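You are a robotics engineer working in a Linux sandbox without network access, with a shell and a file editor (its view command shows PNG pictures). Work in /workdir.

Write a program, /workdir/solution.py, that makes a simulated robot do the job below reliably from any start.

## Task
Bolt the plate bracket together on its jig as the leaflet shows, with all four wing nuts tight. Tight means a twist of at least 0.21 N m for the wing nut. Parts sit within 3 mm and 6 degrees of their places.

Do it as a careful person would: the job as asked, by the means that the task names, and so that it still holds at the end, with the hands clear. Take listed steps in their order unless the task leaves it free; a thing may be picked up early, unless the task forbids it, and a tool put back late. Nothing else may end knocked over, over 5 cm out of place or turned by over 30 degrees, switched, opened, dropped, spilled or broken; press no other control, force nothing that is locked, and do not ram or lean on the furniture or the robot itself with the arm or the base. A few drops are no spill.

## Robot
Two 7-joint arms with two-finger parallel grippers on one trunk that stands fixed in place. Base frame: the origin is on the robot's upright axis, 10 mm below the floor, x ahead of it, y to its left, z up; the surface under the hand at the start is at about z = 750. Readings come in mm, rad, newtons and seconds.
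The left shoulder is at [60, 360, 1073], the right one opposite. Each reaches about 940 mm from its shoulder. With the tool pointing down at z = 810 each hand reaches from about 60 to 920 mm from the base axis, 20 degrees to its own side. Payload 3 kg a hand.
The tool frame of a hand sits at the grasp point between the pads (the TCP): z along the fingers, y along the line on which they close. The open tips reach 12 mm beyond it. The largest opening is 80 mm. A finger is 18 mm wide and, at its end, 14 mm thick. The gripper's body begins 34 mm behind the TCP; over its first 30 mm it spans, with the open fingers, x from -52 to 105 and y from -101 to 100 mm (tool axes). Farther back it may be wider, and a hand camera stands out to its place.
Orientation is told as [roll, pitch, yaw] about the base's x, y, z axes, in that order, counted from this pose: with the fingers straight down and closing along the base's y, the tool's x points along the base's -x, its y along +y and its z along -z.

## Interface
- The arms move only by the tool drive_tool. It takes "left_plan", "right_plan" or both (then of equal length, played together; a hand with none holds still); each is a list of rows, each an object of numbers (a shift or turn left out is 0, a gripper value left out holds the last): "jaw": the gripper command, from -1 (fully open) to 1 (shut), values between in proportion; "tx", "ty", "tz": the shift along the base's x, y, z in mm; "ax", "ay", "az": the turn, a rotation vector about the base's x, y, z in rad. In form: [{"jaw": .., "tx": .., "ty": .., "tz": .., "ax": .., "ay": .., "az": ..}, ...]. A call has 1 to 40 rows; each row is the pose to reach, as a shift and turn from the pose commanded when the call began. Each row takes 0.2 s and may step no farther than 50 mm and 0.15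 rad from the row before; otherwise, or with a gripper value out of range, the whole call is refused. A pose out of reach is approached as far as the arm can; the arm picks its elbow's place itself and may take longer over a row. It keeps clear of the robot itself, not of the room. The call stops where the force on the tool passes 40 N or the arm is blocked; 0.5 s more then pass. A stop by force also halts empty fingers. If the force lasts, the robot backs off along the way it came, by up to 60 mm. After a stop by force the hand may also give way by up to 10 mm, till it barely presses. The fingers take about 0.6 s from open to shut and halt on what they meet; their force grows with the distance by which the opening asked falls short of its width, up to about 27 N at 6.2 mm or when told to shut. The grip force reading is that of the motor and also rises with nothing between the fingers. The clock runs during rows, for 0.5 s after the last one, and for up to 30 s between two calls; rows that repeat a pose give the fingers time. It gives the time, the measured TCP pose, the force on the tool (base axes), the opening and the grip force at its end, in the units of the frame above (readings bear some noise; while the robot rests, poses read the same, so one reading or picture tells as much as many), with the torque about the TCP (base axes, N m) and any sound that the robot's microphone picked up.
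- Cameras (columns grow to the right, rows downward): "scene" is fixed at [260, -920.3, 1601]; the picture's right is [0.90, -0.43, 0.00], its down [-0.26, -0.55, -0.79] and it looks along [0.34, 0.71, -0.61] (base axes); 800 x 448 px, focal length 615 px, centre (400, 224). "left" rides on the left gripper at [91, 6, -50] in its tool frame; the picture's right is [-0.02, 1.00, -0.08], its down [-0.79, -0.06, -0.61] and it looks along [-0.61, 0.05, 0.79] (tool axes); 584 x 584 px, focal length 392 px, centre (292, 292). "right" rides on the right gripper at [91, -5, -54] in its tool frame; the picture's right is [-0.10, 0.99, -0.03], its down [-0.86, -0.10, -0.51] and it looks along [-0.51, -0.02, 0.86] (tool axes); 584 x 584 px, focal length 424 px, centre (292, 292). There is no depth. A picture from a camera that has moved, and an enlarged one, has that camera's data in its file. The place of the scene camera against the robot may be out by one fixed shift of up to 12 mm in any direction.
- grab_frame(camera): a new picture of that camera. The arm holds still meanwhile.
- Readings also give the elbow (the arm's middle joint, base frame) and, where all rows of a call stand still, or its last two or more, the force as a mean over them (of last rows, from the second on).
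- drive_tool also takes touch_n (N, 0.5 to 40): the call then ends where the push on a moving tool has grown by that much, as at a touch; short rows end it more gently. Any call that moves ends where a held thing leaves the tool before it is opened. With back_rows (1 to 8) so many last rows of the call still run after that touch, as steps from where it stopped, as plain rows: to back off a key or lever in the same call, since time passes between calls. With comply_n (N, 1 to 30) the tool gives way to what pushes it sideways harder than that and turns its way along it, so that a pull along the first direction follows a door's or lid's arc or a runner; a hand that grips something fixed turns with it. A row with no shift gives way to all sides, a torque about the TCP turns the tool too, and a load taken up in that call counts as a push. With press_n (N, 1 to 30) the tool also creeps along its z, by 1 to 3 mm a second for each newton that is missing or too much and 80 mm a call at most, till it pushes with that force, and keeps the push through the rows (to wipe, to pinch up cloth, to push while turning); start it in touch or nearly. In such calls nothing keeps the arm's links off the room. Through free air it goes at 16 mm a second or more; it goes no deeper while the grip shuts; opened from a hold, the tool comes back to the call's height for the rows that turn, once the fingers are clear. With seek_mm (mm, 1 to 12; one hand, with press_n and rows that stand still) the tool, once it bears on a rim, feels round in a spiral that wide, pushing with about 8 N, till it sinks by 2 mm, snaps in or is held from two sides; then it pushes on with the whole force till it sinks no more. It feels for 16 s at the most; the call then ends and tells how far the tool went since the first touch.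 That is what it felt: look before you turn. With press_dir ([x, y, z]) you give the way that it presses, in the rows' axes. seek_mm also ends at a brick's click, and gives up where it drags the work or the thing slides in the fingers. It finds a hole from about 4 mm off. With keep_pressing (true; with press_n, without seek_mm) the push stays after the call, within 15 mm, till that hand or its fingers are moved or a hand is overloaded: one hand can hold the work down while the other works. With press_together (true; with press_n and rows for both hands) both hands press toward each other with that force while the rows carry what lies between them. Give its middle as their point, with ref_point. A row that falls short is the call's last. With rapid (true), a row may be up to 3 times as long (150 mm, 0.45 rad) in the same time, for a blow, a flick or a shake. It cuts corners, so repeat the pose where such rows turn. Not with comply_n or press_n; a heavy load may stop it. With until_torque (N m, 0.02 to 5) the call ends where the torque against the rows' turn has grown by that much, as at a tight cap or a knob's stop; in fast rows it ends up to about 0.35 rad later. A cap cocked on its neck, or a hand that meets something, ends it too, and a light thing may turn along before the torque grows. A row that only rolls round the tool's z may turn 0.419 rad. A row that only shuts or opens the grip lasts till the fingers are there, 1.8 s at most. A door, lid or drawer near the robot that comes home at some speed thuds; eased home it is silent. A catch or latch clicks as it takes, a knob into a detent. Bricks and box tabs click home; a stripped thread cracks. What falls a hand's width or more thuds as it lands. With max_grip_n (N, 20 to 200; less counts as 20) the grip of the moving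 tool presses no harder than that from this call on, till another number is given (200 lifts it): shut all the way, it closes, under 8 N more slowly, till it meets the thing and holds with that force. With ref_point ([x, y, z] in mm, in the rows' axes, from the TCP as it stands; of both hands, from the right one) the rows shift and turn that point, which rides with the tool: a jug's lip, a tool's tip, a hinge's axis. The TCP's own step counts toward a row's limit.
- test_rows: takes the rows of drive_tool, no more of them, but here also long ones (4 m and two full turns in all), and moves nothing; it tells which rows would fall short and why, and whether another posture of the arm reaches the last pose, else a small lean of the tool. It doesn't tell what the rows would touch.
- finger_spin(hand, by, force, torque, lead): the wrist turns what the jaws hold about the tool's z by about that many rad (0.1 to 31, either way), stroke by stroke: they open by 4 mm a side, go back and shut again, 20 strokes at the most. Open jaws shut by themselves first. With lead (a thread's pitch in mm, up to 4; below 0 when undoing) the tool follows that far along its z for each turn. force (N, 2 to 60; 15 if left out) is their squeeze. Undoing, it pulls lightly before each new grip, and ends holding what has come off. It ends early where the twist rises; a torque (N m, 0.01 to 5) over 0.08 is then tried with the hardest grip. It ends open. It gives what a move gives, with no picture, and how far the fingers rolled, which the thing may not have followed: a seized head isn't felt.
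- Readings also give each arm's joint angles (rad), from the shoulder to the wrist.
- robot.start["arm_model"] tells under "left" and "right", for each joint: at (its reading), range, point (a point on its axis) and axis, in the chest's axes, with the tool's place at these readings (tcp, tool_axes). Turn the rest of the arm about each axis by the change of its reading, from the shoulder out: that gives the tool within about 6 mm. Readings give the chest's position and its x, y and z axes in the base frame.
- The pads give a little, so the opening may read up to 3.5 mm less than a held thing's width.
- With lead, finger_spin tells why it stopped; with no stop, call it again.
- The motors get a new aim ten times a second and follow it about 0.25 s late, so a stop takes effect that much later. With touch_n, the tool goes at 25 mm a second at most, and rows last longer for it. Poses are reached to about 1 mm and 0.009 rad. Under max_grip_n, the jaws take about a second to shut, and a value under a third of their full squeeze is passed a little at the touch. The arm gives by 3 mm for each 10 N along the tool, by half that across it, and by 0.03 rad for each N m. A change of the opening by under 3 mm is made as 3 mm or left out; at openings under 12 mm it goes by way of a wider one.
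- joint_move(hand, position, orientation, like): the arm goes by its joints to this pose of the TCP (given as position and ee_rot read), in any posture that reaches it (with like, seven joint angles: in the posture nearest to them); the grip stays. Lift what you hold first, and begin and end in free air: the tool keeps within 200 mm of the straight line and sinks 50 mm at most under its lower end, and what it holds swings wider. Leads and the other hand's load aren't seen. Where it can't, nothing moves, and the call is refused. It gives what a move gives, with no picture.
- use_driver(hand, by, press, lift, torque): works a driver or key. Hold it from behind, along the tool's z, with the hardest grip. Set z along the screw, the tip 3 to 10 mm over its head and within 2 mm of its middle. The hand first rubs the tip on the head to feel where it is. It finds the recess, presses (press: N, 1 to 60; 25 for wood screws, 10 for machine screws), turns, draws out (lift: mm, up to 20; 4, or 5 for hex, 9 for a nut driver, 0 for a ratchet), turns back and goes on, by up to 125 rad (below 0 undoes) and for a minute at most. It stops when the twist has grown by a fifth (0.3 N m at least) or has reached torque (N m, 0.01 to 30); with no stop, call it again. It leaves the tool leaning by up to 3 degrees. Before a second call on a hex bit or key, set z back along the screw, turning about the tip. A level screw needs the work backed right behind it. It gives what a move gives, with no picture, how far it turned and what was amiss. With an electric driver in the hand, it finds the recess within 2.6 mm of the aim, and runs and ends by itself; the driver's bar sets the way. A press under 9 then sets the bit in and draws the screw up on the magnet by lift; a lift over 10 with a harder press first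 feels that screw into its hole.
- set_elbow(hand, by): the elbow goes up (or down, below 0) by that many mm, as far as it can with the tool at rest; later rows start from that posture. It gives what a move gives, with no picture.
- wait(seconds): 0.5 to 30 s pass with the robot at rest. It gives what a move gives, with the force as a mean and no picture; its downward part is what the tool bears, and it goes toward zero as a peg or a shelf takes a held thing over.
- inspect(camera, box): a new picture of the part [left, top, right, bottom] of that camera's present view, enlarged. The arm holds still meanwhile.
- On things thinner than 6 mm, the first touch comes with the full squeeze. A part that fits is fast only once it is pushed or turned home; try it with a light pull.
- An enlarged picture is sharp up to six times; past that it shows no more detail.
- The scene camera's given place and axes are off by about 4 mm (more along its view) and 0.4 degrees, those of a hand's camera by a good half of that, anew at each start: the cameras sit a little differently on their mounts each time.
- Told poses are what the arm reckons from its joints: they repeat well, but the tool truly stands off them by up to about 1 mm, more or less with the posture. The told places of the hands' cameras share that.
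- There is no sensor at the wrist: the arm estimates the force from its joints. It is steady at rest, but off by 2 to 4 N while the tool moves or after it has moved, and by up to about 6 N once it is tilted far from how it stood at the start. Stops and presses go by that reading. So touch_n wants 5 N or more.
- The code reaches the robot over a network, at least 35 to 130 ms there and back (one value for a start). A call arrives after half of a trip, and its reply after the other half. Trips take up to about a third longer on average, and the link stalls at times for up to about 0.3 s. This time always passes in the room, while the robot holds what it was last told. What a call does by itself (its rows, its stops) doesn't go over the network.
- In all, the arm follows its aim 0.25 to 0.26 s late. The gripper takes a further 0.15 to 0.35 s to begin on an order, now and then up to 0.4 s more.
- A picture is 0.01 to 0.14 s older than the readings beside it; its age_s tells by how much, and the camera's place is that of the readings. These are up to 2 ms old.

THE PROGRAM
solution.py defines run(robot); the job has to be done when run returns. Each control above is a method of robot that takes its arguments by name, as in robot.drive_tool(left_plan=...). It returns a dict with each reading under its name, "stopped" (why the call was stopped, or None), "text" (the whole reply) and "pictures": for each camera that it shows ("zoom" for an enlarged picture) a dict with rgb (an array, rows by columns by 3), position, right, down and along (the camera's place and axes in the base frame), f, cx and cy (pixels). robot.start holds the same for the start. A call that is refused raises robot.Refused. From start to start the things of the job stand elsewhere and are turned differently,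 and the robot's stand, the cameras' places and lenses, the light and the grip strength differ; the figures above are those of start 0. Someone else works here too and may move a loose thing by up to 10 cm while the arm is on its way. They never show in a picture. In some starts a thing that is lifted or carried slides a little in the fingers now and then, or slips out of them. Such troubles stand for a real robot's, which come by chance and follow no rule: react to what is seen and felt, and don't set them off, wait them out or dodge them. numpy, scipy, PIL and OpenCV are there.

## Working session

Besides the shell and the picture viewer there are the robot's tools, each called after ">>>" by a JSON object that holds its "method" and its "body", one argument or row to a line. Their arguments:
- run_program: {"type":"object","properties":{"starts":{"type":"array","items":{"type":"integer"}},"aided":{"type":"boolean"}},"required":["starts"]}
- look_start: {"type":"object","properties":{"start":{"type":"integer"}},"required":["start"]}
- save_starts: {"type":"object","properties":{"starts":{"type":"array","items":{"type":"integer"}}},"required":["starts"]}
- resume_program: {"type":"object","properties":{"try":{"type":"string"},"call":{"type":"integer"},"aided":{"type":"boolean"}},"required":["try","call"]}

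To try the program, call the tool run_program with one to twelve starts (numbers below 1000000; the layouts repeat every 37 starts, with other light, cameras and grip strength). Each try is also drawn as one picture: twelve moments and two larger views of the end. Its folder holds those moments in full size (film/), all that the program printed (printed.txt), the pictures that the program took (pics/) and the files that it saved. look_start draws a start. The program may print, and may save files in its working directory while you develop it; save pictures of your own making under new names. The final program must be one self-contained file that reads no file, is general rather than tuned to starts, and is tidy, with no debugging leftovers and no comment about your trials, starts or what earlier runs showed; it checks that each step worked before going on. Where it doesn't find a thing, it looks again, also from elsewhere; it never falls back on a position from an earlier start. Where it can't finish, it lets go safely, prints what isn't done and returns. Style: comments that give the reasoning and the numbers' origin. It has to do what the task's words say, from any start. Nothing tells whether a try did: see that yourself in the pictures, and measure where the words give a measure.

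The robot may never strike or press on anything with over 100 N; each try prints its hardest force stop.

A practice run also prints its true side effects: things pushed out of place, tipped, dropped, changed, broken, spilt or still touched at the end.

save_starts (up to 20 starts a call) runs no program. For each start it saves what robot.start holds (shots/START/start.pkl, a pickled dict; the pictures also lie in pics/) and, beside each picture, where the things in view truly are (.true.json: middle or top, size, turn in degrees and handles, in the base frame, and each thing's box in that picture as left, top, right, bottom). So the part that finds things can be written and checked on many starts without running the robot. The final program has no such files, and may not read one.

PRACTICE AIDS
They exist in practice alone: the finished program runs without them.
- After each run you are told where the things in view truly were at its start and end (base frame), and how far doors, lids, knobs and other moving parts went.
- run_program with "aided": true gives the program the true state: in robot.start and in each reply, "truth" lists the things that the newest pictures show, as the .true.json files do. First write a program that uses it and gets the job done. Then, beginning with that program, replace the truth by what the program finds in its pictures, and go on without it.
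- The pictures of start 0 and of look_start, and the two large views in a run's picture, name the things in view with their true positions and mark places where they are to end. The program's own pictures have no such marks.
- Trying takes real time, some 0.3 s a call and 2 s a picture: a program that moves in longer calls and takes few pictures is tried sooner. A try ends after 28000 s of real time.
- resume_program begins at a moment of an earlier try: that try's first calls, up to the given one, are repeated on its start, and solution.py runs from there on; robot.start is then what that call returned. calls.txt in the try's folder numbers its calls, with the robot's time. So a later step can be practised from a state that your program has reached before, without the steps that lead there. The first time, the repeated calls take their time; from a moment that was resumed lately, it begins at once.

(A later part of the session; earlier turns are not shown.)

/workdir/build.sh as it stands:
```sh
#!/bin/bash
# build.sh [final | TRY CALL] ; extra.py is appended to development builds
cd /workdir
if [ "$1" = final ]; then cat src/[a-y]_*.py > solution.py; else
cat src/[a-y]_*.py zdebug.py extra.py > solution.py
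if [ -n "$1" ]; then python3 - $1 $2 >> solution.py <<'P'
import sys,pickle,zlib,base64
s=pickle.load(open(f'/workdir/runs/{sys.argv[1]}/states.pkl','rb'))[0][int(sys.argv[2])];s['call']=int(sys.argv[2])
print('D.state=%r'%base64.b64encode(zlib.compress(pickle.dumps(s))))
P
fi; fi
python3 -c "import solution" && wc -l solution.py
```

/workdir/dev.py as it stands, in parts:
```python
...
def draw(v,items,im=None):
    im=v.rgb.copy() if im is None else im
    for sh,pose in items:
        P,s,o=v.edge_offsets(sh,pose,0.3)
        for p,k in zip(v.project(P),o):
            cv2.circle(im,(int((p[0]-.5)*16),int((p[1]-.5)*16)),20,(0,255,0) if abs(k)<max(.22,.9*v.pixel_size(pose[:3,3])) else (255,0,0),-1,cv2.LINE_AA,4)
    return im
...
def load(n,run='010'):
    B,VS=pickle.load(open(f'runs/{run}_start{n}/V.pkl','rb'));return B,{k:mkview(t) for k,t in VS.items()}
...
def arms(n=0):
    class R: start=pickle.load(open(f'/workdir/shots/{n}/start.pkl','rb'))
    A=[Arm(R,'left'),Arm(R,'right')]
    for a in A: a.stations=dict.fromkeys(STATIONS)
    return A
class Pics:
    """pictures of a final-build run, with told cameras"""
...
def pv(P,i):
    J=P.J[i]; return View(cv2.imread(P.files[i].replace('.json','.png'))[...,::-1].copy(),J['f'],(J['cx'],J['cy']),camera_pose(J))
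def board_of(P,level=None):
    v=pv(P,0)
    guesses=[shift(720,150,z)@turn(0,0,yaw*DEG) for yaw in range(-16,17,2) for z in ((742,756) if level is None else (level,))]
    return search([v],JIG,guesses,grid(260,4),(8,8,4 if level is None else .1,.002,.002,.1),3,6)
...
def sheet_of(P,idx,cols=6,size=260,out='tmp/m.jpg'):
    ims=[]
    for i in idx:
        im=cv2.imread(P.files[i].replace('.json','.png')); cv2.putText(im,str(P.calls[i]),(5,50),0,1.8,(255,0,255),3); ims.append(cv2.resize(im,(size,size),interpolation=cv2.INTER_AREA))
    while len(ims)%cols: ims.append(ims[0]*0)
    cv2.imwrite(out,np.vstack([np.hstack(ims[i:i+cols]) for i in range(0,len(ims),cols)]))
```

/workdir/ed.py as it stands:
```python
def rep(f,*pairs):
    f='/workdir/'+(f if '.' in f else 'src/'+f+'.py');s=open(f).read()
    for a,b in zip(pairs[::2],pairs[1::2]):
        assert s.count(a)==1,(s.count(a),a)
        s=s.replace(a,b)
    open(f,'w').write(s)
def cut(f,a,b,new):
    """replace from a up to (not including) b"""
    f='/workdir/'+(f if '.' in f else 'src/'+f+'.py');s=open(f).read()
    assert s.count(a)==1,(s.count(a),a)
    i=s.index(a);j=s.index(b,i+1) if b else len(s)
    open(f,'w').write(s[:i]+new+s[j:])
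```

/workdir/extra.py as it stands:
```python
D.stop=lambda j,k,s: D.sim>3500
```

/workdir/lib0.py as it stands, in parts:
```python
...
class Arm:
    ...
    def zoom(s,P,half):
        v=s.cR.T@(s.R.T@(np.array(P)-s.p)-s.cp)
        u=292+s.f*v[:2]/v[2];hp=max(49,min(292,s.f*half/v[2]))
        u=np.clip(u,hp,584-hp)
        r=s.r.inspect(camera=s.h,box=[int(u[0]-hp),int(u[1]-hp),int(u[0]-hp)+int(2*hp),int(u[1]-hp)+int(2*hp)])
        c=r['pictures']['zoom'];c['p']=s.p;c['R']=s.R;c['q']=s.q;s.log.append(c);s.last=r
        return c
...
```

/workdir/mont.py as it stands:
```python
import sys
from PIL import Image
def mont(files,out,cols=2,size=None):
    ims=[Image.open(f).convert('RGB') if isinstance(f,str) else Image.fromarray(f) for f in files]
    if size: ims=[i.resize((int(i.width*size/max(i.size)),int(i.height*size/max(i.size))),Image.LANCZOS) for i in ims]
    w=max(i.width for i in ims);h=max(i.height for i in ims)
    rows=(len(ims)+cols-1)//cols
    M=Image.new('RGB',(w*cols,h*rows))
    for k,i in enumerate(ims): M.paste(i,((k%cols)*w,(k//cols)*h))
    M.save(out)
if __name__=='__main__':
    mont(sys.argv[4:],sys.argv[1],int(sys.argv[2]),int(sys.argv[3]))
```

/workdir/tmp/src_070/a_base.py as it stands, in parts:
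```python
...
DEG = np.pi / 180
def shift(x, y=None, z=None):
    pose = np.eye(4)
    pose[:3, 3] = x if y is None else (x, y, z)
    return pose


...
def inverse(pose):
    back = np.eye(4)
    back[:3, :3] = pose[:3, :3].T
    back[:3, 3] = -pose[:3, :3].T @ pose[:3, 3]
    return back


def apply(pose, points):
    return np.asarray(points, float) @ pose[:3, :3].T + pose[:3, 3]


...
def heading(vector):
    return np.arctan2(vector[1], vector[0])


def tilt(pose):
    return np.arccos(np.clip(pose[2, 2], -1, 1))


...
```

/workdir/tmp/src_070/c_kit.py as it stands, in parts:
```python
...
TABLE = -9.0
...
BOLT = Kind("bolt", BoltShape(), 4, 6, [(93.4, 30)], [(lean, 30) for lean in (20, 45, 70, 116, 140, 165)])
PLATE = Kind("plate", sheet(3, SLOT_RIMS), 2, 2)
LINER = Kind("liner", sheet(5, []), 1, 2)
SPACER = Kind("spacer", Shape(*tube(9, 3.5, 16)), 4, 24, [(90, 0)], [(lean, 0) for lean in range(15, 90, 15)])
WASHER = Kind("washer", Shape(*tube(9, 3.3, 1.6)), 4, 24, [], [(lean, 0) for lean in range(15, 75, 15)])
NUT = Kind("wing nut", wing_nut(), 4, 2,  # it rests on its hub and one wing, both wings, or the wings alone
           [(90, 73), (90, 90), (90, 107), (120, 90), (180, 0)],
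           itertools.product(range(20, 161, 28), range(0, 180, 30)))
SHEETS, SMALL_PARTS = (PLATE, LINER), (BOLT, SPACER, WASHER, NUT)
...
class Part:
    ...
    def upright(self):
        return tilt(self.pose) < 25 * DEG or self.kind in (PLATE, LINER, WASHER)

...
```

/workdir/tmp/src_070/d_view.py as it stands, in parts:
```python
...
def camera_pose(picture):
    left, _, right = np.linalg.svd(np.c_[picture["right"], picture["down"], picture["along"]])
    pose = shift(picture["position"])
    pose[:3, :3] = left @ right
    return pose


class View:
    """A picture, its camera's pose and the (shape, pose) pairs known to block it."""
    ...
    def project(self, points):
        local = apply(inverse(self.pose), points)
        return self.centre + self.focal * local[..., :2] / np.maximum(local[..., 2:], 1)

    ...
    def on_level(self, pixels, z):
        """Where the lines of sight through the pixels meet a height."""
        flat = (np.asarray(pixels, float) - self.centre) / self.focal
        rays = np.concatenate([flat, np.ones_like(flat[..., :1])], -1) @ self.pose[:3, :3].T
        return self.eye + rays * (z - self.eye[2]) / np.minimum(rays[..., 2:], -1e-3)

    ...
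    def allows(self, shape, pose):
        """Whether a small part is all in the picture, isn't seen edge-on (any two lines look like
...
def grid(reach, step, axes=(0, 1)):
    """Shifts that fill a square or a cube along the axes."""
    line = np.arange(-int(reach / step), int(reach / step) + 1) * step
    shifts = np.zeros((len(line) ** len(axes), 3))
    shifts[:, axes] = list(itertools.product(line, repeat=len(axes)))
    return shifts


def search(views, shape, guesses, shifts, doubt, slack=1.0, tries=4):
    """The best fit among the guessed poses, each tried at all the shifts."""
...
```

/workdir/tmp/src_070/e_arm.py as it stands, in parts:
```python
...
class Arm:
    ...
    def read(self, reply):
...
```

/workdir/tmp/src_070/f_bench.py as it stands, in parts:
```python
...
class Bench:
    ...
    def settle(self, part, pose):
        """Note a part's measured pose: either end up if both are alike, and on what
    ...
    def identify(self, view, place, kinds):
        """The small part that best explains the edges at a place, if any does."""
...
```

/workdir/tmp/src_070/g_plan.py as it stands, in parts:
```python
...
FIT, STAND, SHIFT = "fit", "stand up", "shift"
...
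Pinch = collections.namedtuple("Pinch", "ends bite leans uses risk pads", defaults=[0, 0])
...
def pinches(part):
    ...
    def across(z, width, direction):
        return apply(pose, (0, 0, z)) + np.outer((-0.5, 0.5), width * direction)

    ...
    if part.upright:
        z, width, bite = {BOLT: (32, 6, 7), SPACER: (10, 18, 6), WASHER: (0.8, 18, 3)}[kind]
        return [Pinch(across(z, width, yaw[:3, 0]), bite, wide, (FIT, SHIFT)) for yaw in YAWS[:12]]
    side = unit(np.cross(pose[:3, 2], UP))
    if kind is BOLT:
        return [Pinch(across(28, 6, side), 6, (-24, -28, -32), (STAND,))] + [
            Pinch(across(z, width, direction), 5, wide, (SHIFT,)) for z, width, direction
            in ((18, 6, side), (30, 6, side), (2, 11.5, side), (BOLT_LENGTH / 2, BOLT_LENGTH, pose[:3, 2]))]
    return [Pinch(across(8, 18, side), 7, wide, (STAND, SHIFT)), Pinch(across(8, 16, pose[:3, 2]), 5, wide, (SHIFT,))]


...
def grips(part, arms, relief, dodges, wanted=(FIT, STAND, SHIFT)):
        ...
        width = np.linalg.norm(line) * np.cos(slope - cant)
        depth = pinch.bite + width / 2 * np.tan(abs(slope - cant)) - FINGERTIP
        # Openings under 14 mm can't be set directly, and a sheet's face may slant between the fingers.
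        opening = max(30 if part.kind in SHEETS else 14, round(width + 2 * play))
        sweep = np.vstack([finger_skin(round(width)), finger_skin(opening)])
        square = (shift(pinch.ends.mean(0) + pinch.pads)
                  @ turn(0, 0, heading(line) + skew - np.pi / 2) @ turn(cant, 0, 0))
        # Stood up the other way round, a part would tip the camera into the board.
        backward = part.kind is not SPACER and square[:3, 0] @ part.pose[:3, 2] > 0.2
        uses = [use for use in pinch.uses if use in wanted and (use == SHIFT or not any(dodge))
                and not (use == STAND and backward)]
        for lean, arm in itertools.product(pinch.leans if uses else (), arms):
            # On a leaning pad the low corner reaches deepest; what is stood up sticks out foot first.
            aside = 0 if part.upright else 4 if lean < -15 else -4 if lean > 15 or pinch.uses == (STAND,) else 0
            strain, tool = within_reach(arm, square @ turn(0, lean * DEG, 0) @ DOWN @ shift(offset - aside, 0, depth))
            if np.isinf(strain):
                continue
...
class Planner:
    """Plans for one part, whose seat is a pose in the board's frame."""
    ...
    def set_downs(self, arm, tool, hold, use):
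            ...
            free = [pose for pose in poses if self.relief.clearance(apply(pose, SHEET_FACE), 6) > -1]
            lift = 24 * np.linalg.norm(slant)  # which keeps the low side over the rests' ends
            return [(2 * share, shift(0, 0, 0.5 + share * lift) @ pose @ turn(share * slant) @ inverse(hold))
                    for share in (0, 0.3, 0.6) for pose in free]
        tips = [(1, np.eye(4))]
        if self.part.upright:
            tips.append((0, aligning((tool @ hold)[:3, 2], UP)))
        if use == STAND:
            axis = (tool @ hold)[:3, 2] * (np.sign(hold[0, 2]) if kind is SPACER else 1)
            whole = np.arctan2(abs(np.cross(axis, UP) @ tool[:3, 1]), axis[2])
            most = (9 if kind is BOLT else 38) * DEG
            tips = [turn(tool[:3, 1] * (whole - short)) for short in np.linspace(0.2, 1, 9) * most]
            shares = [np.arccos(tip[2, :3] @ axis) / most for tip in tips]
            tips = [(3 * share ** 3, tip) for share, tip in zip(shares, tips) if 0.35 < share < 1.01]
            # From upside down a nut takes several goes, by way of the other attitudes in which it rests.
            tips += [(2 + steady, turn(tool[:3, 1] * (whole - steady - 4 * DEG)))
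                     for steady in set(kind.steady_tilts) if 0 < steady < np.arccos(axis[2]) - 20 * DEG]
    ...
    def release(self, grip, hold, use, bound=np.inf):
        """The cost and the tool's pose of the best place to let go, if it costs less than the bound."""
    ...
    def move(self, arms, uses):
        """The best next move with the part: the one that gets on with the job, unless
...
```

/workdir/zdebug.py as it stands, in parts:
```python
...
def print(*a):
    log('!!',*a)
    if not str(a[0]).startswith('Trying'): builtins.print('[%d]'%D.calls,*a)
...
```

```bash
cd /workdir && cat src/d_view.py | sed -n 1,298p
```

```text
# ---------------------------------------------------------------------------
# Seeing. Colours and light change and bright metal mirrors its surroundings,
# so things are found by their edges: those are crisp, while shadows and the
# wood's grain are soft.
# ---------------------------------------------------------------------------

def crisp_gradients(image):
    """Colour gradients along columns and rows, less their smooth part."""
    band = cv2.GaussianBlur(image, (0, 0), 1.0) - cv2.GaussianBlur(image, (0, 0), 4.0)
    return cv2.Sobel(band, -1, 1, 0, scale=1 / 8), cv2.Sobel(band, -1, 0, 1, scale=1 / 8)


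def sample(image, pixels):
    pixels = (pixels - 0.5).astype(np.float32)  # a pixel's middle is half a pixel in
    return cv2.remap(image, pixels[..., 0], pixels[..., 1], cv2.INTER_LINEAR, borderMode=cv2.BORDER_REPLICATE)


def camera_pose(picture):
    left, _, right = np.linalg.svd(np.c_[picture["right"], picture["down"], picture["along"]])
    pose = shift(picture["position"])
    pose[:3, :3] = left @ right
    return pose


class View:
    """A picture, its camera's pose and the (shape, pose) pairs known to block it."""

    def __init__(self, rgb, focal, centre, pose, screens=()):
        self.rgb, self.focal, self.centre, self.pose = rgb, focal, np.array(centre), pose
        self.screens = list(screens)
        self.reductions = {}

    @property
    def eye(self):
        return self.pose[:3, 3]

    def gradients(self):
        """Scaled so that 1 is a faint edge: three times the picture's grain."""
        across, down = crisp_gradients(self.rgb.astype(np.float32))
        grain = np.percentile(np.sqrt((across ** 2 + down ** 2).sum(2))[::3, ::3], 40)
        return np.array([across, down]) / max(3 * grain, 0.8)

    def edge_pixels(self):
        """A mask of thin edges, and the direction across the edge at each pixel."""
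        across, down = self.gradients
        xx, yy, xy = (across * across).sum(2), (down * down).sum(2), (across * down).sum(2)
        strength, angle = np.sqrt(xx + yy), np.arctan2(2 * xy, xx - yy) / 2
        thin = cv2.Canny(*[(100 * strength * part).astype(np.int16) for part in (np.cos(angle), np.sin(angle))],
                         100, 160, L2gradient=True)
        return (thin > 0) & (strength > 0.3 * cv2.dilate(strength, np.ones((15, 15), np.uint8))), angle

    @property
    def strong_edges(self):
        """Edges without the ragged rims of shadows, which are under 6 grey levels a pixel."""
        return self.edge_pixels[0] & (np.square(self.gradients).sum((0, 3)) > 2.5 ** 2)

    def masked(self, mask):
        """The view with the edges under a mask left out of any search."""
        view = View(self.rgb, self.focal, self.centre, self.pose, self.screens)
        view.gradients, view.edge_pixels = self.gradients, (self.edge_pixels[0] & (mask == 0), self.edge_pixels[1])
        return view

    def edge_distances(self):
        """For each of 12 directions, the distance (px) to the nearest edge that runs so."""
        edges, angle = self.edge_pixels
        distances = np.array([cv2.distanceTransform(
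            (~(edges & (np.abs(wrap(angle - k * np.pi / 12, np.pi)) < 20 * DEG))).astype(np.uint8), cv2.DIST_L2, 3)
            for k in range(12)])
        distances[:, [0, -1]] = distances[:, :, [0, -1]] = 999  # the border stands for all that is beyond it
        return np.minimum(distances, 999)

    def seen_from(self, frame):
        """The same picture, with its poses counted from another frame."""
        view = copy.copy(self)
        view.pose = inverse(frame) @ self.pose
        view.screens = [(shape, inverse(frame) @ pose) for shape, pose in self.screens]
        return view

    def smoothed(self, shape, pose):
        """The view in which a shape's outline is smooth: pixels of a third of its pitch blur a thread away."""
        factor = round(PITCH / 3 / self.pixel_size(pose[:3, 3]))
        if factor < 2 or not shape.ragged(pose):
            return self
        if factor not in self.reductions:
            self.reductions[factor] = View(cv2.resize(self.rgb, None, None, 1 / factor, 1 / factor, cv2.INTER_AREA),
                                           self.focal / factor, self.centre / factor, self.pose)
        view = self.reductions[factor]
        view.pose, view.screens = self.pose, self.screens
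        return view

    def project(self, points):
        local = apply(inverse(self.pose), points)
        return self.centre + self.focal * local[..., :2] / np.maximum(local[..., 2:], 1)

    def fill(self, mask, solids, pose):
        for solid in solids:
            outline = self.project(apply(pose, np.vstack(solid))).clip(-30000, 30000)
            cv2.fillConvexPoly(mask, cv2.convexHull(outline.astype(np.int32)), 1)

    def traced(self, shape, pose, margin):
        """For each of 12 directions, the pixels within the margin (mm) of an edge of the shape that runs about so."""
        masks = np.zeros((12, *self.rgb.shape[:2]), np.uint8)
        points, tangents = shape.edges(pose, self.eye)
        pixels = self.project(points)
        for point, pixel, direction in itertools.compress(zip(points, pixels, self.directions(points, tangents)),
                                                          self.frames(pixels)):
            for near in np.arange(direction - 1, direction + 2) % 12:
                cv2.circle(masks[near], pixel.astype(int).tolist(), int(1 + margin / self.pixel_size(point)), 1, -1)
        return masks

    def directions(self, points, tangents):
        """In which of the 12 directions edges run in the picture."""
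        along = self.project(points + 0.1 * tangents) - self.project(points)
        return np.round(np.arctan2(along[:, 0], -along[:, 1]) * 12 / np.pi).astype(int) % 12

    def frames(self, pixels):
        return np.all((pixels > 4) & (pixels < np.array(self.rgb.shape[1::-1]) - 4), -1)

    def shows(self, points):
        seen = self.frames(self.project(points))
        for shape, pose in self.screens:
            back = inverse(pose)
            seen[seen] = ~shape.hides(apply(back, points[seen]), apply(back, self.eye))
        return seen

    def edge_offsets(self, shape, pose, reach):
        """For each visible edge point of the shape: the direction across the edge
        and across the line of sight, and how far that way (mm, up to the reach)
        the picture has an edge; NaN where it has none."""
        points, tangents = shape.edges(pose, self.eye)
        seen = self.shows(points)
        points, tangents = points[seen], tangents[seen]
        if not len(points):
            return points, tangents, np.zeros(0)
        sideways = unit(np.cross(tangents, points - self.eye))
        pixels = self.project(points)
        along = unit(self.project(points + 0.1 * tangents) - pixels)
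        normals = along[:, ::-1] * (1, -1)
        scale = np.sum((self.project(points + 0.1 * sideways) - pixels) * normals, 1) / 0.1
        span = max(2.0, reach * np.median(np.abs(scale)))
        steps = np.arange(-np.ceil(span) - 1, np.ceil(span) + 2)
        lines = pixels[:, None] + steps[:, None] * normals[:, None]
        across, down = (sample(gradient, lines) for gradient in self.gradients)
        nx, ny = normals.T[:, :, None, None]
        strength = np.linalg.norm(across * nx + down * ny, axis=2)
        askew = np.linalg.norm(across * ny - down * nx, axis=2)[:, 1:-1]
        before, here, after = strength[:, :-2], strength[:, 1:-1], strength[:, 2:]
        # The filter rings: a strong edge has side lobes of a fifth of its height.
        crest = cv2.dilate(strength, np.ones((1, 13), np.uint8))[:, 1:-1]
        peak = (here >= before) & (here > after) & (here > 1) & (here > 1.5 * askew) & (here > 0.3 * crest)
        merit = peak * np.minimum(here, 4) ** 0.5 * np.exp(-(steps[1:-1] / span) ** 2)
        rows, best = np.arange(len(points)), merit.argmax(1)
        before, here, after = before[rows, best], here[rows, best], after[rows, best]
        found = steps[best + 1] + 0.5 * (before - after) / np.minimum(before - 2 * here + after, -1e-6)
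        return points, sideways, np.where(merit[rows, best] > 0, found / scale, np.nan)

    def on_level(self, pixels, z):
        """Where the lines of sight through the pixels meet a height."""
        flat = (np.asarray(pixels, float) - self.centre) / self.focal
        rays = np.concatenate([flat, np.ones_like(flat[..., :1])], -1) @ self.pose[:3, :3].T
        return self.eye + rays * (z - self.eye[2]) / np.minimum(rays[..., 2:], -1e-3)

    def nearness(self, points, tangents, shifts, slack):
        """For each shift, how near (0 to 1) edge points come to edges in the picture that run their way."""
        seen = np.flatnonzero(self.shows(points))
        if len(seen) < 0.2 * len(points):
            return np.zeros(len(shifts))
        seen = seen[np.linspace(0, len(seen) - 1, 70).astype(int)]
        points, directions = points[seen], self.directions(points[seen], tangents[seen])
        local = (apply(inverse(self.pose), points).T[:, None].astype(np.float32)
                 + (shifts @ self.pose[:3, :3]).T[..., None].astype(np.float32))
        columns, rows = (np.clip(np.float32(self.centre[k]) + np.float32(self.focal) * local[k] / local[2], 0,
                                 self.rgb.shape[1 - k] - 1).astype(int) for k in (0, 1))
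        gaps = self.edge_distances[directions, rows, columns] * np.float32(self.pixel_size(points.mean(0)) / slack)
        return np.mean(1 / (1 + gaps ** 2), 1)

    def likeness(self, shape, pose, shifts, slack):
        """For each shift of the pose, how much (0 to 1) the picture looks like the shape."""
        outline = self.smoothed(shape, pose).nearness(*shape.edges(pose, self.eye), shifts, slack)
        return self.with_thread(outline, shape, pose, shifts)

    def with_thread(self, score, shape, pose, shifts):
        """A lying bolt mirrors what it lies on and has little outline; its thread makes up for that."""
        if shape.ragged(pose):
            return 0.6 * score + 0.4 * self.nearness(*shape.thread(pose, self.eye), shifts, PITCH / 2)
        return score

    def pixel_size(self, point):
        return np.linalg.norm(point - self.eye) / self.focal

    def support(self, shape, pose):
        """The share of the shape's visible edges that the picture bears out. The direction that is
        borne out least counts half: any long straight edge bears out those that run its way."""
        view = self.smoothed(shape, pose)
        slack = max(0.22, 0.9 * view.pixel_size(pose[:3, 3]))
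        _, sideways, offsets = view.edge_offsets(shape, pose, slack)
        borne = np.abs(offsets) < slack
        share = borne.sum() / max(len(borne), 20)
        points, tangents = shape.edges(pose, self.eye)
        seen, every = ((across @ self.pose[:3, :3] @ ring(1, 0).T) ** 4
                       for across in (sideways, unit(np.cross(tangents, points - self.eye))))
        shares = share + (borne - share) @ seen / np.maximum(every.sum(0), 1)  # hidden edges count as average
        return np.max(self.with_thread((shares.mean() + shares.min()) / 2, shape, pose, np.zeros((1, 3))))

    def allows(self, shape, pose):
        """Whether a small part is all in the picture, isn't seen edge-on (any two lines look like
        that) and has few edges on it that aren't its own. Only a bolt has more: its thread."""
        inside = np.zeros(self.rgb.shape[:2], np.uint8)
        self.fill(inside, shape.solids, pose)
        stray, edges = inside * ~self.traced(shape, pose, 1).any(0), self.strong_edges
        plain = stray[edges].sum() <= 0.35 * cv2.dilate(inside, np.ones((5, 5), np.uint8))[edges].sum()
        return (self.frames(self.project(apply(pose, shape.corners))).all() and (plain or shape is BOLT.shape)
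                and inside.sum() * self.pixel_size(pose[:3, 3]) ** 2 > 100)


def edge_equations(view, shape, pose, reach):
    """Weighted equations for a small shift and turn of the shape about its middle."""
    points, sideways, offsets = view.edge_offsets(shape, pose, reach)
    found = np.isfinite(offsets)
    points, sideways, offsets = points[found], sideways[found], offsets[found]
    noise = max(reach / 3, 0.5 * view.pixel_size(pose[:3, 3]))
    weights = 1 / np.sqrt(noise ** 2 + offsets ** 2) / 3  # neighbours' errors are alike: 9 count as one
    return points, sideways * weights[:, None], offsets * weights


def fit(views, shape, guess, doubt, reach=2.0):
    """Move the shape's edges onto the pictures' edges. The doubt is that of the guess:
    three shifts and three turns in the base's axes. Gives the pose and its support."""
    pose, moved = guess, np.zeros(6)
    stiffness = np.diag(1 / np.square(doubt))
    for width in np.repeat(np.geomspace(reach, 0.3, 4), 2):
        middle = apply(pose, shape.middle)
        normal, pull = stiffness.copy(), -stiffness @ moved
        for view in views:
            points, sideways, offsets = edge_equations(view.smoothed(shape, pose), shape, pose, width)
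            rows = np.c_[sideways, np.cross(points - middle, sideways)]
            normal += rows.T @ rows
            pull += rows.T @ offsets
        step = np.linalg.solve(normal, pull)
        moved += step
        pose = shift(step[:3]) @ about(middle, turn(step[3:])) @ pose
    return pose, np.mean([view.support(shape, pose) for view in views])


def grid(reach, step, axes=(0, 1)):
    """Shifts that fill a square or a cube along the axes."""
    line = np.arange(-int(reach / step), int(reach / step) + 1) * step
    shifts = np.zeros((len(line) ** len(axes), 3))
    shifts[:, axes] = list(itertools.product(line, repeat=len(axes)))
    return shifts


def search(views, shape, guesses, shifts, doubt, slack=1.0, tries=4):
    """The best fit among the guessed poses, each tried at all the shifts."""
    ranked = []
    for guess in guesses:
        likeness = sum(view.likeness(shape, guess, shifts, slack) for view in views)
        ranked.append((likeness.max(), shift(shifts[likeness.argmax()]) @ guess))
    ranked.sort(key=lambda entry: -entry[0])
    return max((fit(views, shape, guess, doubt, 1.5 * slack) for _, guess in ranked[:tries]),
               key=lambda result: result[1])


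def tumble(views, shape, pose, doubt, spans):
    """Fit a part that may lean on something: try attitudes up to each span (rad) from the best one so far."""
    best = fit(views, shape, pose, doubt, 1)
    for span in spans:
        while best[1] < SURE:
            middle = apply(best[0], shape.middle)
            guesses = [about(middle, turn(angles)) @ best[0]
                       for angles in itertools.product(np.linspace(-span, span, 5), repeat=3)]
            slack = np.sqrt(span * shape.radius / 11)
            other = search(views, shape, guesses, slack * grid(3, 1, range(1 + len(views))), doubt, slack)
            if other[1] < best[1] + 0.03:
                break
            best = other
    return best


def calibrate(views, shape, sightings):
    """Find the error of a camera's told mount from one landmark's pose as each view has
    it: all lines of sight must meet in one point. Gives the correction and that point."""
    rays = [unit(apply(inverse(view.pose) @ pose, shape.corners.max(0) * UP)) for view, pose in zip(views, sightings)]
    point = np.mean([apply(pose, shape.corners.max(0) * UP) for pose in sightings], 0)

    def misfit(x):
        correction = shift(x[:3]) @ turn(x[3:6])
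        misses = [np.cross(ray, apply(inverse(view.pose @ correction), x[6:])) for view, ray in zip(views, rays)]
        # Readings are steady to 0.1 mm; the mount is told to a few mm and 0.25 degrees.
        return np.r_[np.ravel(misses) / 0.15, x[:3] / 4, x[3:6] / 0.004]

    result = least_squares(misfit, np.r_[np.zeros(6), point], loss="soft_l1", f_scale=2)
    return shift(result.x[:3]) @ turn(result.x[3:6]), result.x[6:], result.fun[:-6] * 0.15
```

```bash
cd /workdir && python3 - <<'E'
from ed import *
rep('c_kit','4, 24, [], [(lean, 0) for lean in range(15, 75, 15)])','4, 24, [(90, 0)], [(lean, 0) for lean in range(15, 90, 15)])',
 "return tilt(self.pose) < 25 * DEG or self.kind in (PLATE, LINER, WASHER)",
 "return tilt(self.pose) < (70 if self.kind is WASHER else 25) * DEG or self.kind in SHEETS")
rep('g_plan',"""    return [Pinch(across(8, 18, side), 7, wide, (STAND, SHIFT)), Pinch(across(8, 16, pose[:3, 2]), 5, wide, (SHIFT,))]
""","""    rim = Pinch(across(kind.height / 2, 18, side), 7, wide, (STAND, SHIFT))
    return [rim] if kind is WASHER else [rim, Pinch(across(8, 16, pose[:3, 2]), 5, wide, (SHIFT,))]
""","backward = part.kind is not SPACER and","backward = part.kind in (BOLT, NUT) and",
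"(np.sign(hold[0, 2]) if kind is SPACER else 1)","(1 if kind in (BOLT, NUT) else np.sign(hold[0, 2]))")
E
cat > tmp/d2.py <<'E'
exec(open('/workdir/dev.py').read())
P=Pics('070_start799'); B=pickle.load(open('tmp/B799.pkl','rb'))
b=Bench(B,B@shift(130,0,TABLE))
v=pv(P,224); place=v.on_level(np.array([384,384]),B[2,3]+8)
t=time.time();p=b.identify(v,place,[WASHER,NUT]);print(time.time()-t)
print(p and (p.kind.name,p.support,inverse(B)@p.pose,p.certain))
if p:
    cv2.imwrite('tmp/m.jpg',draw(v,[(p.shape,p.pose)])[200:570,200:570,::-1])
    A=arms(0)
    b.settle(p,p.pose);b.loose.append(p)
    pl=Planner(b,A,p,shift(0,90,48.6));m=pl.move(A,(FIT,STAND,SHIFT));print(m.cost,m.use,m.grip.arm.side,m.grip.width,m.grip.opening);print(inverse(B)@m.grip.tool)
    hold=inverse(m.grip.tool)@p.pose;print(hold)
    c,t=pl.release(m.grip,hold,m.use);print(c,inverse(B)@t@hold,tilt(t@hold)/DEG,tilt(t)/DEG)
E
python3 tmp/d2.py
```

```text
0.7752716541290283
None
```

```bash
cd /workdir && cat > tmp/d3.py <<'E'
exec(open('/workdir/dev.py').read())
P=Pics('070_start799'); B=pickle.load(open('tmp/B799.pkl','rb'))
b=Bench(B,B@shift(130,0,TABLE))
v=pv(P,224); place=v.on_level(np.array([384,384]),B[2,3]+8); print(apply(inverse(B),place))
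ims=[]
for i,J in enumerate(P.J):
    if i<224 or J['f']<1500: continue
    w=View(np.zeros((768,768,3),np.uint8),J['f'],(J['cx'],J['cy']),camera_pose(J))
    if np.linalg.norm(w.project(place)-384)>200: continue
    v=pv(P,i); pl=v.on_level(np.array([384,384]),B[2,3]+8)
    g=[shift(pl[0],pl[1],B[2,3])@p for p in WASHER.lying]
    pose,s=search([v],WASHER.shape,g,grid(15,1),(3,3,1,.12,.12,.2))
    p=b.identify(v,pl,[WASHER,NUT])
    print(i,P.calls[i],apply(inverse(B),v.eye).round(),round(s,2),v.allows(WASHER.shape,pose),apply(inverse(B)@pose,WASHER.shape.middle),round(tilt(pose)/DEG),round(heading(pose[:3,2])/DEG), p and (p.kind.name,round(p.support,2),round(tilt(p.pose)/DEG)))
    c=v.project(pose[:3,3]).astype(int)
    ims.append(np.vstack([x[c[1]-110:c[1]+110,c[0]-110:c[0]+110,::-1] for x in (v.rgb,draw(v,[(WASHER.shape,pose)]))]))
cv2.imwrite('tmp/m.jpg',np.hstack(ims[:7]))
E
python3 tmp/d3.py
```

```text
[-105.935   17.313    7.922]
224 595 [ 77. 116. 323.] 0.2 False [-94.942  33.438   8.94 ] 93 73 None
267 706 [-89. 195. 323.] 0.26 True [-98.06   35.883   8.973] 91 67 ('washer', np.float64(0.91), 90)
273 713 [-68.  77. 313.] 0.88 True [-99.557  37.105   9.063] 90 -123 ('washer', np.float64(0.89), 90)
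377 897 [ 78. 116. 323.] 0.09 False [-92.532  33.139   8.945] 89 108 None
382 903 [  2. -89. 346.] 0.24 True [-121.957   54.243    8.874] 90 77 None
546 1187 [ 40. 171. 322.] 0.2 False [-94.564  30.689   8.969] 88 132 None
```

View /workdir/tmp/m.jpg

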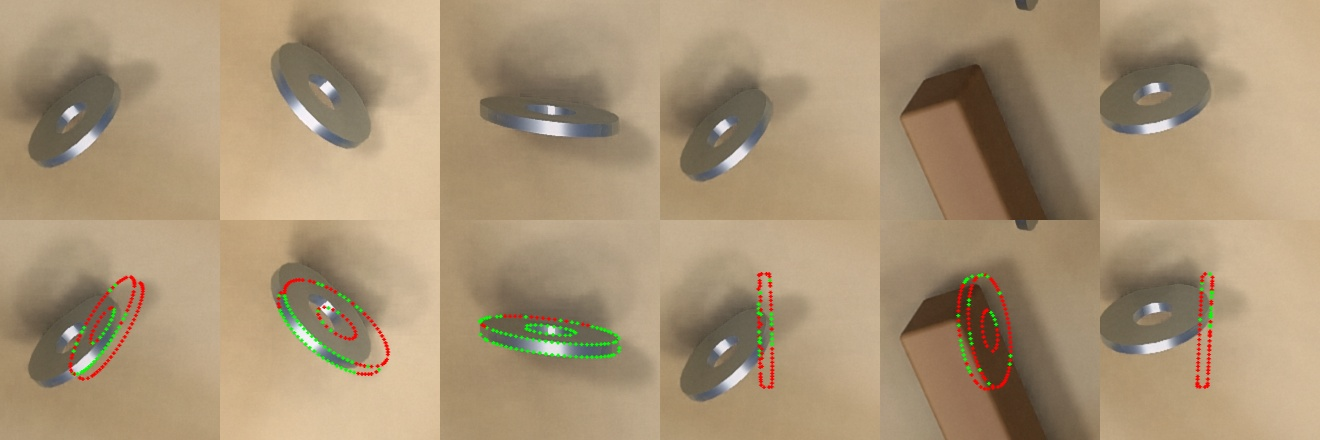

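```bash
cd /workdir && python3 -c "
import cv2,glob;print(cv2.imread(sorted(glob.glob('runs/070_start799/pics/*zoom.png'))[5]).shape)" && sed -i 's/np.array(\[384,384\])/np.array(v.rgb.shape[:2])\/2/g' tmp/d3.py tmp/d2.py && python3 tmp/d3.py && python3 tmp/d2.py
```

```text
(584, 584, 3)
[-95.838  38.15    7.926]
224 595 [ 77. 116. 323.] 0.86 True [-99.153  37.169   9.134] 90 57 ('washer', np.float64(0.85), 90)
267 706 [-89. 195. 323.] 0.92 True [-100.239   36.962    9.084] 90 57 ('washer', np.float64(0.9), 90)
273 713 [-68.  77. 313.] 0.88 True [-99.567  37.111   9.057] 90 57 ('washer', np.float64(0.88), 90)
319 798 [-129.  -26.  322.] 0.89 True [-99.638  35.951   9.058] 90 57 ('washer', np.float64(0.87), 90)
377 897 [ 78. 116. 323.] 0.83 True [-99.109  37.073   9.145] 90 57 ('washer', np.float64(0.8), 90)
431 991 [-215.  171.  283.] 0.97 True [-100.582   36.667    9.002] 90 -123 ('washer', np.float64(0.94), 90)
438 999 [-133.   84.  295.] 0.88 False [-100.046   37.158    9.051] 90 -123 None
490 1091 [-129.  -26.  323.] 0.88 True [-99.695  35.704   9.08 ] 90 -123 ('washer', np.float64(0.87), 90)
546 1187 [ 40. 171. 322.] 0.9 True [-99.487  37.313   9.143] 90 -123 ('washer', np.float64(0.89), 90)
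0.8183739185333252
('washer', np.float64(0.8471763452892629), array([[ -0.019,  -0.895,   0.446, -99.61 ],
       [  0.007,   0.445,   0.895,  36.399],
       [ -1.   ,   0.02 ,  -0.002,   8.951],
       [  0.   ,   0.   ,   0.   ,   1.   ]]), np.True_)
3.142476443691968 stand up left 18.00000000000001 22
[[   0.413    0.895   -0.166 -100.077]
 [   0.83    -0.446   -0.336   35.473]
 [  -0.374    0.001   -0.927   16.588]
 [   0.       0.       0.       1.   ]]
[[ 0.372  0.008 -0.928  5.287]
 [-0.02   1.    -0.     0.   ]
 [ 0.928  0.019  0.372  6.05 ]
 [ 0.     0.     0.     1.   ]]
1.342476443691968 [[  -0.077    0.997    0.025 -100.023]
 [   0.919    0.08    -0.387  193.31 ]
 [  -0.388   -0.007   -0.922   19.462]
 [   0.       0.       0.       1.   ]] 157.2000000000001 134.65672268195914
```

```bash
cd /workdir && sed -i 's/np.array(\[384,384\])/np.array([292,292])/; s/np.zeros((768,768,3)/np.zeros((584,584,3)/' dev.py && cat > tmp/d4.py <<'E'
exec(open('/workdir/dev.py').read())
n=sys.argv[1]
P=Pics('070_start'+n); B,_=board_of(P)
pickle.dump(B,open(f'tmp/B{n}.pkl','wb'))
print(len(P.J))
# pictures that follow long runs of drive calls, and overview pictures
out=[]
for i,J in enumerate(P.J):
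    v=View(np.zeros((584,584,3),np.uint8),J['f'],(J['cx'],J['cy']),camera_pose(J))
    if J['f']<620 and i>30: out.append('%d/%d'%(i,P.calls[i]))
print(out)
E
python3 tmp/d4.py 518; python3 tmp/d4.py 595
```

```text
326
['59/119', '76/186', '98/261', '99/268', '100/273', '101/275', '103/279', '104/286', '105/291', '112/319', '145/439', '148/445', '149/452', '150/457', '172/535', '189/601', '196/627', '230/767', '235/779']
254
['65/154', '80/202', '82/206', '83/213', '84/218', '85/220', '87/224', '88/231', '89/236', '112/315', '113/322', '114/327', '173/568', '198/660', '203/671']
```

```bash
cd /workdir && cat > tmp/d5.py <<'E'
exec(open('/workdir/dev.py').read())
P=Pics('070_start'+sys.argv[1]); sheet_of(P,eval(sys.argv[2]),int(sys.argv[3]),int(sys.argv[4]))
E
python3 tmp/d5.py 518 "[*range(140,146),*range(184,196),*range(226,238)]" 6 250
```

```text
(no output)
```

View /workdir/tmp/m.jpg

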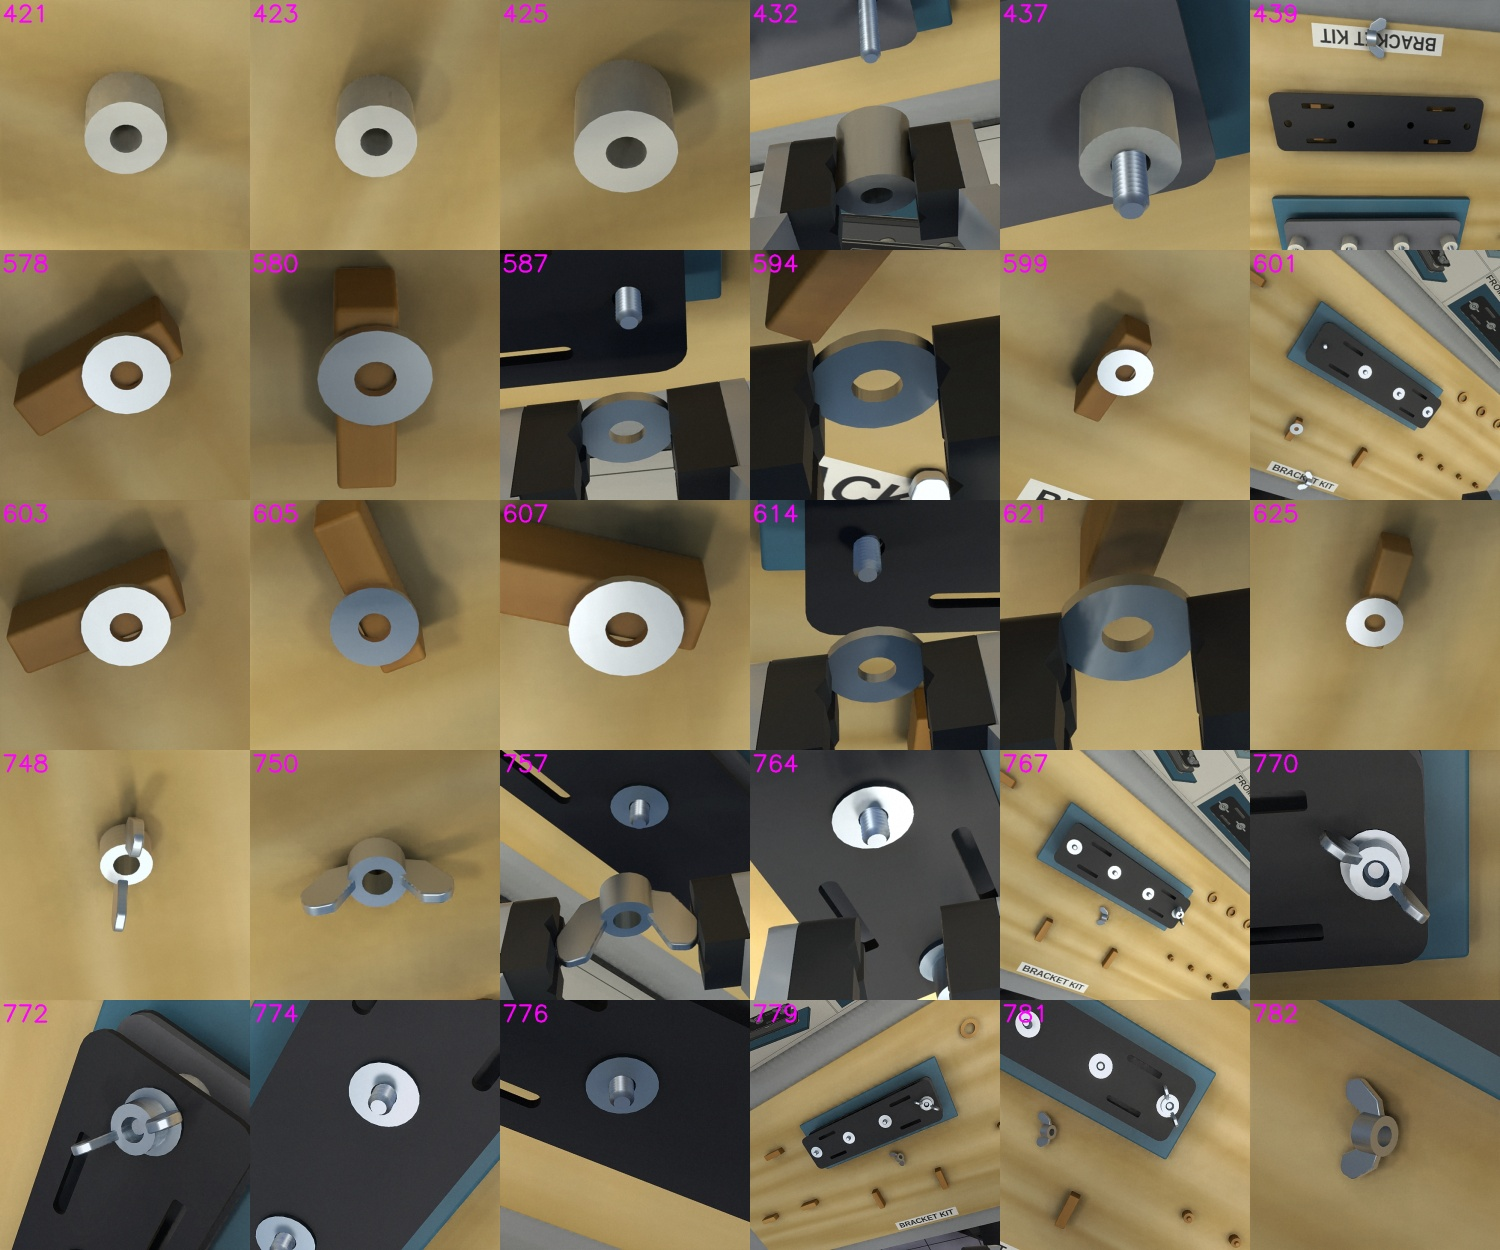

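```bash
cd /workdir && ./build.sh
```

```text
2385 solution.py
```

>>> {"method": "run_program", "body": {
  "starts": [799,518,595],
  "aided": true
}}

```text
start 799: the program ran to its end; ended at 1989 s after 1002 calls; force stops 0; side effects: none; picture: runs/071_start799/film.png
truly, at the start (base frame, mm): slim bracket plate middle [655.0, 77.0, 757.0], turned 83.0 degrees; grey felt liner middle [771.0, 271.0, 758.0], turned 155.0 degrees; slim bracket plate middle [785.0, 378.0, 757.0], turned 172.0 degrees; long bolt middle [877.0, 137.0, 761.0], turned -28.0 degrees; white spacer middle [617.0, -128.0, 749.0], turned -20.0 degrees; wide washer middle [684.0, -97.0, 752.0], turned 84.0 degrees; long bolt middle [534.0, -111.0, 752.0], turned -128.0 degrees; white spacer middle [851.0, -91.0, 749.0], turned 180.0 degrees; wide washer middle [678.0, -155.0, 752.0], turned -93.0 degrees; long bolt middle [583.0, -14.0, 761.0], turned 179.0 degrees; white spacer middle [842.0, -157.0, 749.0], turned 127.0 degrees; wide washer middle [671.0, -213.0, 752.0], turned 67.0 degrees; long bolt middle [673.0, -55.0, 761.0], turned -162.0 degrees; white spacer middle [550.0, -294.0, 749.0], turned 116.0 degrees; wide washer middle [664.0, -270.0, 752.0], turned 75.0 degrees; wing nut middle [725.0, -167.0, 748.0], turned -130.0 degrees
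truly, at the end (base frame, mm): slim bracket plate middle [789.0, 63.0, 765.0], turned 84.0 degrees; grey felt liner middle [788.0, 63.0, 769.0], turned 84.0 degrees; slim bracket plate middle [788.0, 62.0, 789.0], turned 84.0 degrees; long bolt middle [799.0, 151.0, 779.0], turned -49.0 degrees; white spacer middle [798.0, 152.0, 779.0], turned -141.0 degrees; long bolt middle [785.0, 32.0, 779.0], turned -167.0 degrees; wide washer middle [799.0, 152.0, 791.0], turned -36.0 degrees; wing nut middle [778.0, -28.0, 800.0], turned 138.0 degrees; wing nut middle [799.0, 151.0, 800.0], turned -139.0 degrees; label middle [652.0, -642.0, 808.0], turned -97.0 degrees; label feeder middle [692.0, -647.0, 770.0], turned -97.0 degrees; mailer left inner wall middle [602.0, -763.0, 734.0], turned to 0.0 degrees (shut 90.0, open 0.0); mailer left front ear middle [507.0, -832.0, 734.0], turned to -0.0 degrees (shut 90.0, open 0.0); mailer left wall top middle [598.0, -797.0, 734.0], turned to 0.0 degrees (shut 90.0, open 0.0); mailer left outer wall middle [594.0, -832.0, 734.0], turned to -0.0 degrees (shut 90.0, open 0.0)
truly, parts that move: mailer left inner wall turns from 90 (shut) to 0 (open) degrees: 0 at the start, 0 to 0 on the way, 0 at the end; mailer left front ear turns from 90 (shut) to 0 (open) degrees: -0 at the start, -0 to -0 on the way, -0 at the end; mailer left wall top turns from 90 (shut) to 0 (open) degrees: 0 at the start, 0 to 0 on the way, 0 at the end; mailer left outer wall turns from 90 (shut) to 0 (open) degrees: -0 at the start, -0 to -0 on the way, -0 at the end
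[1000] The bracket is bolted together, with all four wing nuts tight.
[1002] fitted 19 real 2974 MB 444

start 518: the program ran to its end; ended at 2251 s after 1106 calls; force stops 0; side effects: none; picture: runs/071_start518/film.png
truly, at the start (base frame, mm): slim bracket plate middle [661.0, 46.0, 770.0], turned 86.0 degrees; grey felt liner middle [779.0, 234.0, 771.0], turned 168.0 degrees; slim bracket plate middle [787.0, 347.0, 770.0], turned 180.0 degrees; long bolt middle [781.0, -261.0, 774.0], turned 5.0 degrees; white spacer middle [776.0, -341.0, 763.0], turned 27.0 degrees; wide washer middle [694.0, -132.0, 766.0], turned -75.0 degrees; long bolt middle [838.0, -283.0, 774.0], turned -4.0 degrees; white spacer middle [585.0, -257.0, 763.0], turned -120.0 degrees; wide washer middle [688.0, -190.0, 766.0], turned 97.0 degrees; long bolt middle [589.0, -180.0, 774.0], turned 27.0 degrees; white spacer middle [864.0, -147.0, 763.0], turned 98.0 degrees; wide washer middle [682.0, -247.0, 766.0], turned 73.0 degrees; long bolt middle [739.0, -105.0, 774.0], turned -83.0 degrees; white spacer middle [843.0, -335.0, 763.0], turned -103.0 degrees; wide washer middle [676.0, -304.0, 766.0], turned -98.0 degrees; wing nut middle [599.0, -332.0, 761.0], turned 22.0 degrees
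truly, at the end (base frame, mm): slim bracket plate middle [796.0, 28.0, 778.0], turned 85.0 degrees; grey felt liner middle [796.0, 29.0, 782.0], turned 85.0 degrees; slim bracket plate middle [796.0, 28.0, 802.0], turned 84.0 degrees; wide washer middle [787.0, -61.0, 805.0], turned 24.0 degrees; long bolt middle [805.0, 118.0, 792.0], turned 72.0 degrees; wide washer middle [805.0, 118.0, 805.0], turned 125.0 degrees; white spacer middle [804.0, 118.0, 793.0], turned 129.0 degrees; wide washer middle [799.0, 59.0, 805.0], turned -111.0 degrees; long bolt middle [787.0, -61.0, 792.0], turned -169.0 degrees; wide washer middle [793.0, -1.0, 805.0], turned -22.0 degrees; wing nut middle [805.0, 118.0, 814.0], turned 16.0 degrees; wing nut middle [787.0, -61.0, 814.0], turned -35.0 degrees; wing nut middle [793.0, -1.0, 814.0], turned -165.0 degrees; wing nut middle [799.0, 59.0, 814.0], turned -169.0 degrees; label middle [669.0, -677.0, 821.0], turned -96.0 degrees; label feeder middle [710.0, -681.0, 783.0], turned -96.0 degrees
[1104] The bracket is bolted together, with all four wing nuts tight.
[1106] fitted 19 real 3481 MB 439

start 595: the program ran to its end; ended at 1576 s after 837 calls; force stops 0; side effects: none; picture: runs/071_start595/film.png
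truly, at the start (base frame, mm): slim bracket plate middle [576.0, 227.0, 772.0], turned 86.0 degrees; grey felt liner middle [680.0, 421.0, 773.0], turned 163.0 degrees; slim bracket plate middle [694.0, 535.0, 772.0], turned 180.0 degrees; long bolt middle [682.0, 21.0, 776.0], turned -166.0 degrees; white spacer middle [620.0, -153.0, 764.0], turned 156.0 degrees; wide washer middle [614.0, 54.0, 767.0], turned -105.0 degrees; long bolt middle [460.0, -48.0, 767.0], turned -123.0 degrees; white spacer middle [780.0, 119.0, 764.0], turned 177.0 degrees; wide washer middle [611.0, -4.0, 767.0], turned 90.0 degrees; long bolt middle [671.0, 60.0, 776.0], turned -172.0 degrees; white spacer middle [629.0, 243.0, 764.0], turned -98.0 degrees; wide washer middle [606.0, -61.0, 767.0], turned -96.0 degrees; long bolt middle [811.0, 157.0, 776.0], turned -69.0 degrees; white spacer middle [546.0, 4.0, 764.0], turned -55.0 degrees; wide washer middle [603.0, -119.0, 767.0], turned -101.0 degrees; wing nut middle [709.0, 2.0, 763.0], turned 109.0 degrees
truly, at the end (base frame, mm): slim bracket plate middle [711.0, 218.0, 803.0], turned 86.0 degrees; grey felt liner middle [711.0, 219.0, 783.0], turned 86.0 degrees; slim bracket plate middle [711.0, 219.0, 780.0], turned 86.0 degrees; white spacer middle [717.0, 308.0, 794.0], turned -170.0 degrees; wide washer middle [717.0, 308.0, 806.0], turned -88.0 degrees; white spacer middle [713.0, 249.0, 794.0], turned -171.0 degrees; wide washer middle [713.0, 248.0, 806.0], turned 117.0 degrees; long bolt middle [704.0, 128.0, 794.0], turned 134.0 degrees; white spacer middle [705.0, 128.0, 794.0], turned -110.0 degrees; long bolt middle [717.0, 308.0, 794.0], turned -107.0 degrees; wing nut middle [713.0, 248.0, 815.0],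 turned -126.0 degrees; wing nut middle [717.0, 308.0, 815.0], turned -120.0 degrees; wing nut middle [704.0, 128.0, 815.0], turned -150.0 degrees; wing nut middle [708.0, 188.0, 815.0], turned -171.0 degrees; label middle [609.0, -492.0, 822.0], turned -94.0 degrees; mailer left front ear middle [473.0, -688.0, 749.0], turned to -0.0 degrees (shut 90.0, open 0.0)
truly, parts that move: mailer left front ear turns from 90 (shut) to 0 (open) degrees: -0 at the start, -0 to -0 on the way, -0 at the end
[834] The bracket is bolted together, with all four wing nuts tight.
[837] fitted 19 real 2626 MB 441
```

```bash
cd /workdir; ./sb 071; grep -nE "note_fitted|choose" runs/071_start799/log.txt | sed -E 's/ +/ /g' | grep -i washer | cut -c1-80
```

```text
== 518: #1 132 SLIP; #2 181 the bolt has slid in the fingers.; #12 468 the washer has slid in the fingers.; #13 528 the washer has slid in the fingers.; #17 739 SLIP; #19 1104 DONE; 1106 fitted 19; 
== 595: #19 834 DONE; 837 fitted 19; 
== 799: 133 the bolt has slid in the fingers.; 137 SLIP; 157 the bolt has slid in the fingers.; #19 1000 DONE; 1002 fitted 19; 
267: 417 791.1 choose washer [-90. 48.6]
282: 436 838.6 note_fitted -> washer 12 real 829 (0.0s)
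284: 436 838.6 choose washer [-30. 48.6]
298: 455 879.4 note_fitted -> washer 13 real 876 (0.0s)
300: 455 879.4 choose washer [30. 48.6]
312: 473 914.3 choose washer [30. 48.6]
324: 492 956.4 note_fitted -> washer 14 real 953 (0.0s)
326: 492 956.4 choose washer [90. 48.6]
337: 510 992.0 choose washer [90. 48.6]
350: 530 1037.7 note_fitted -> washer 15 real 1045 (0.0s)
```

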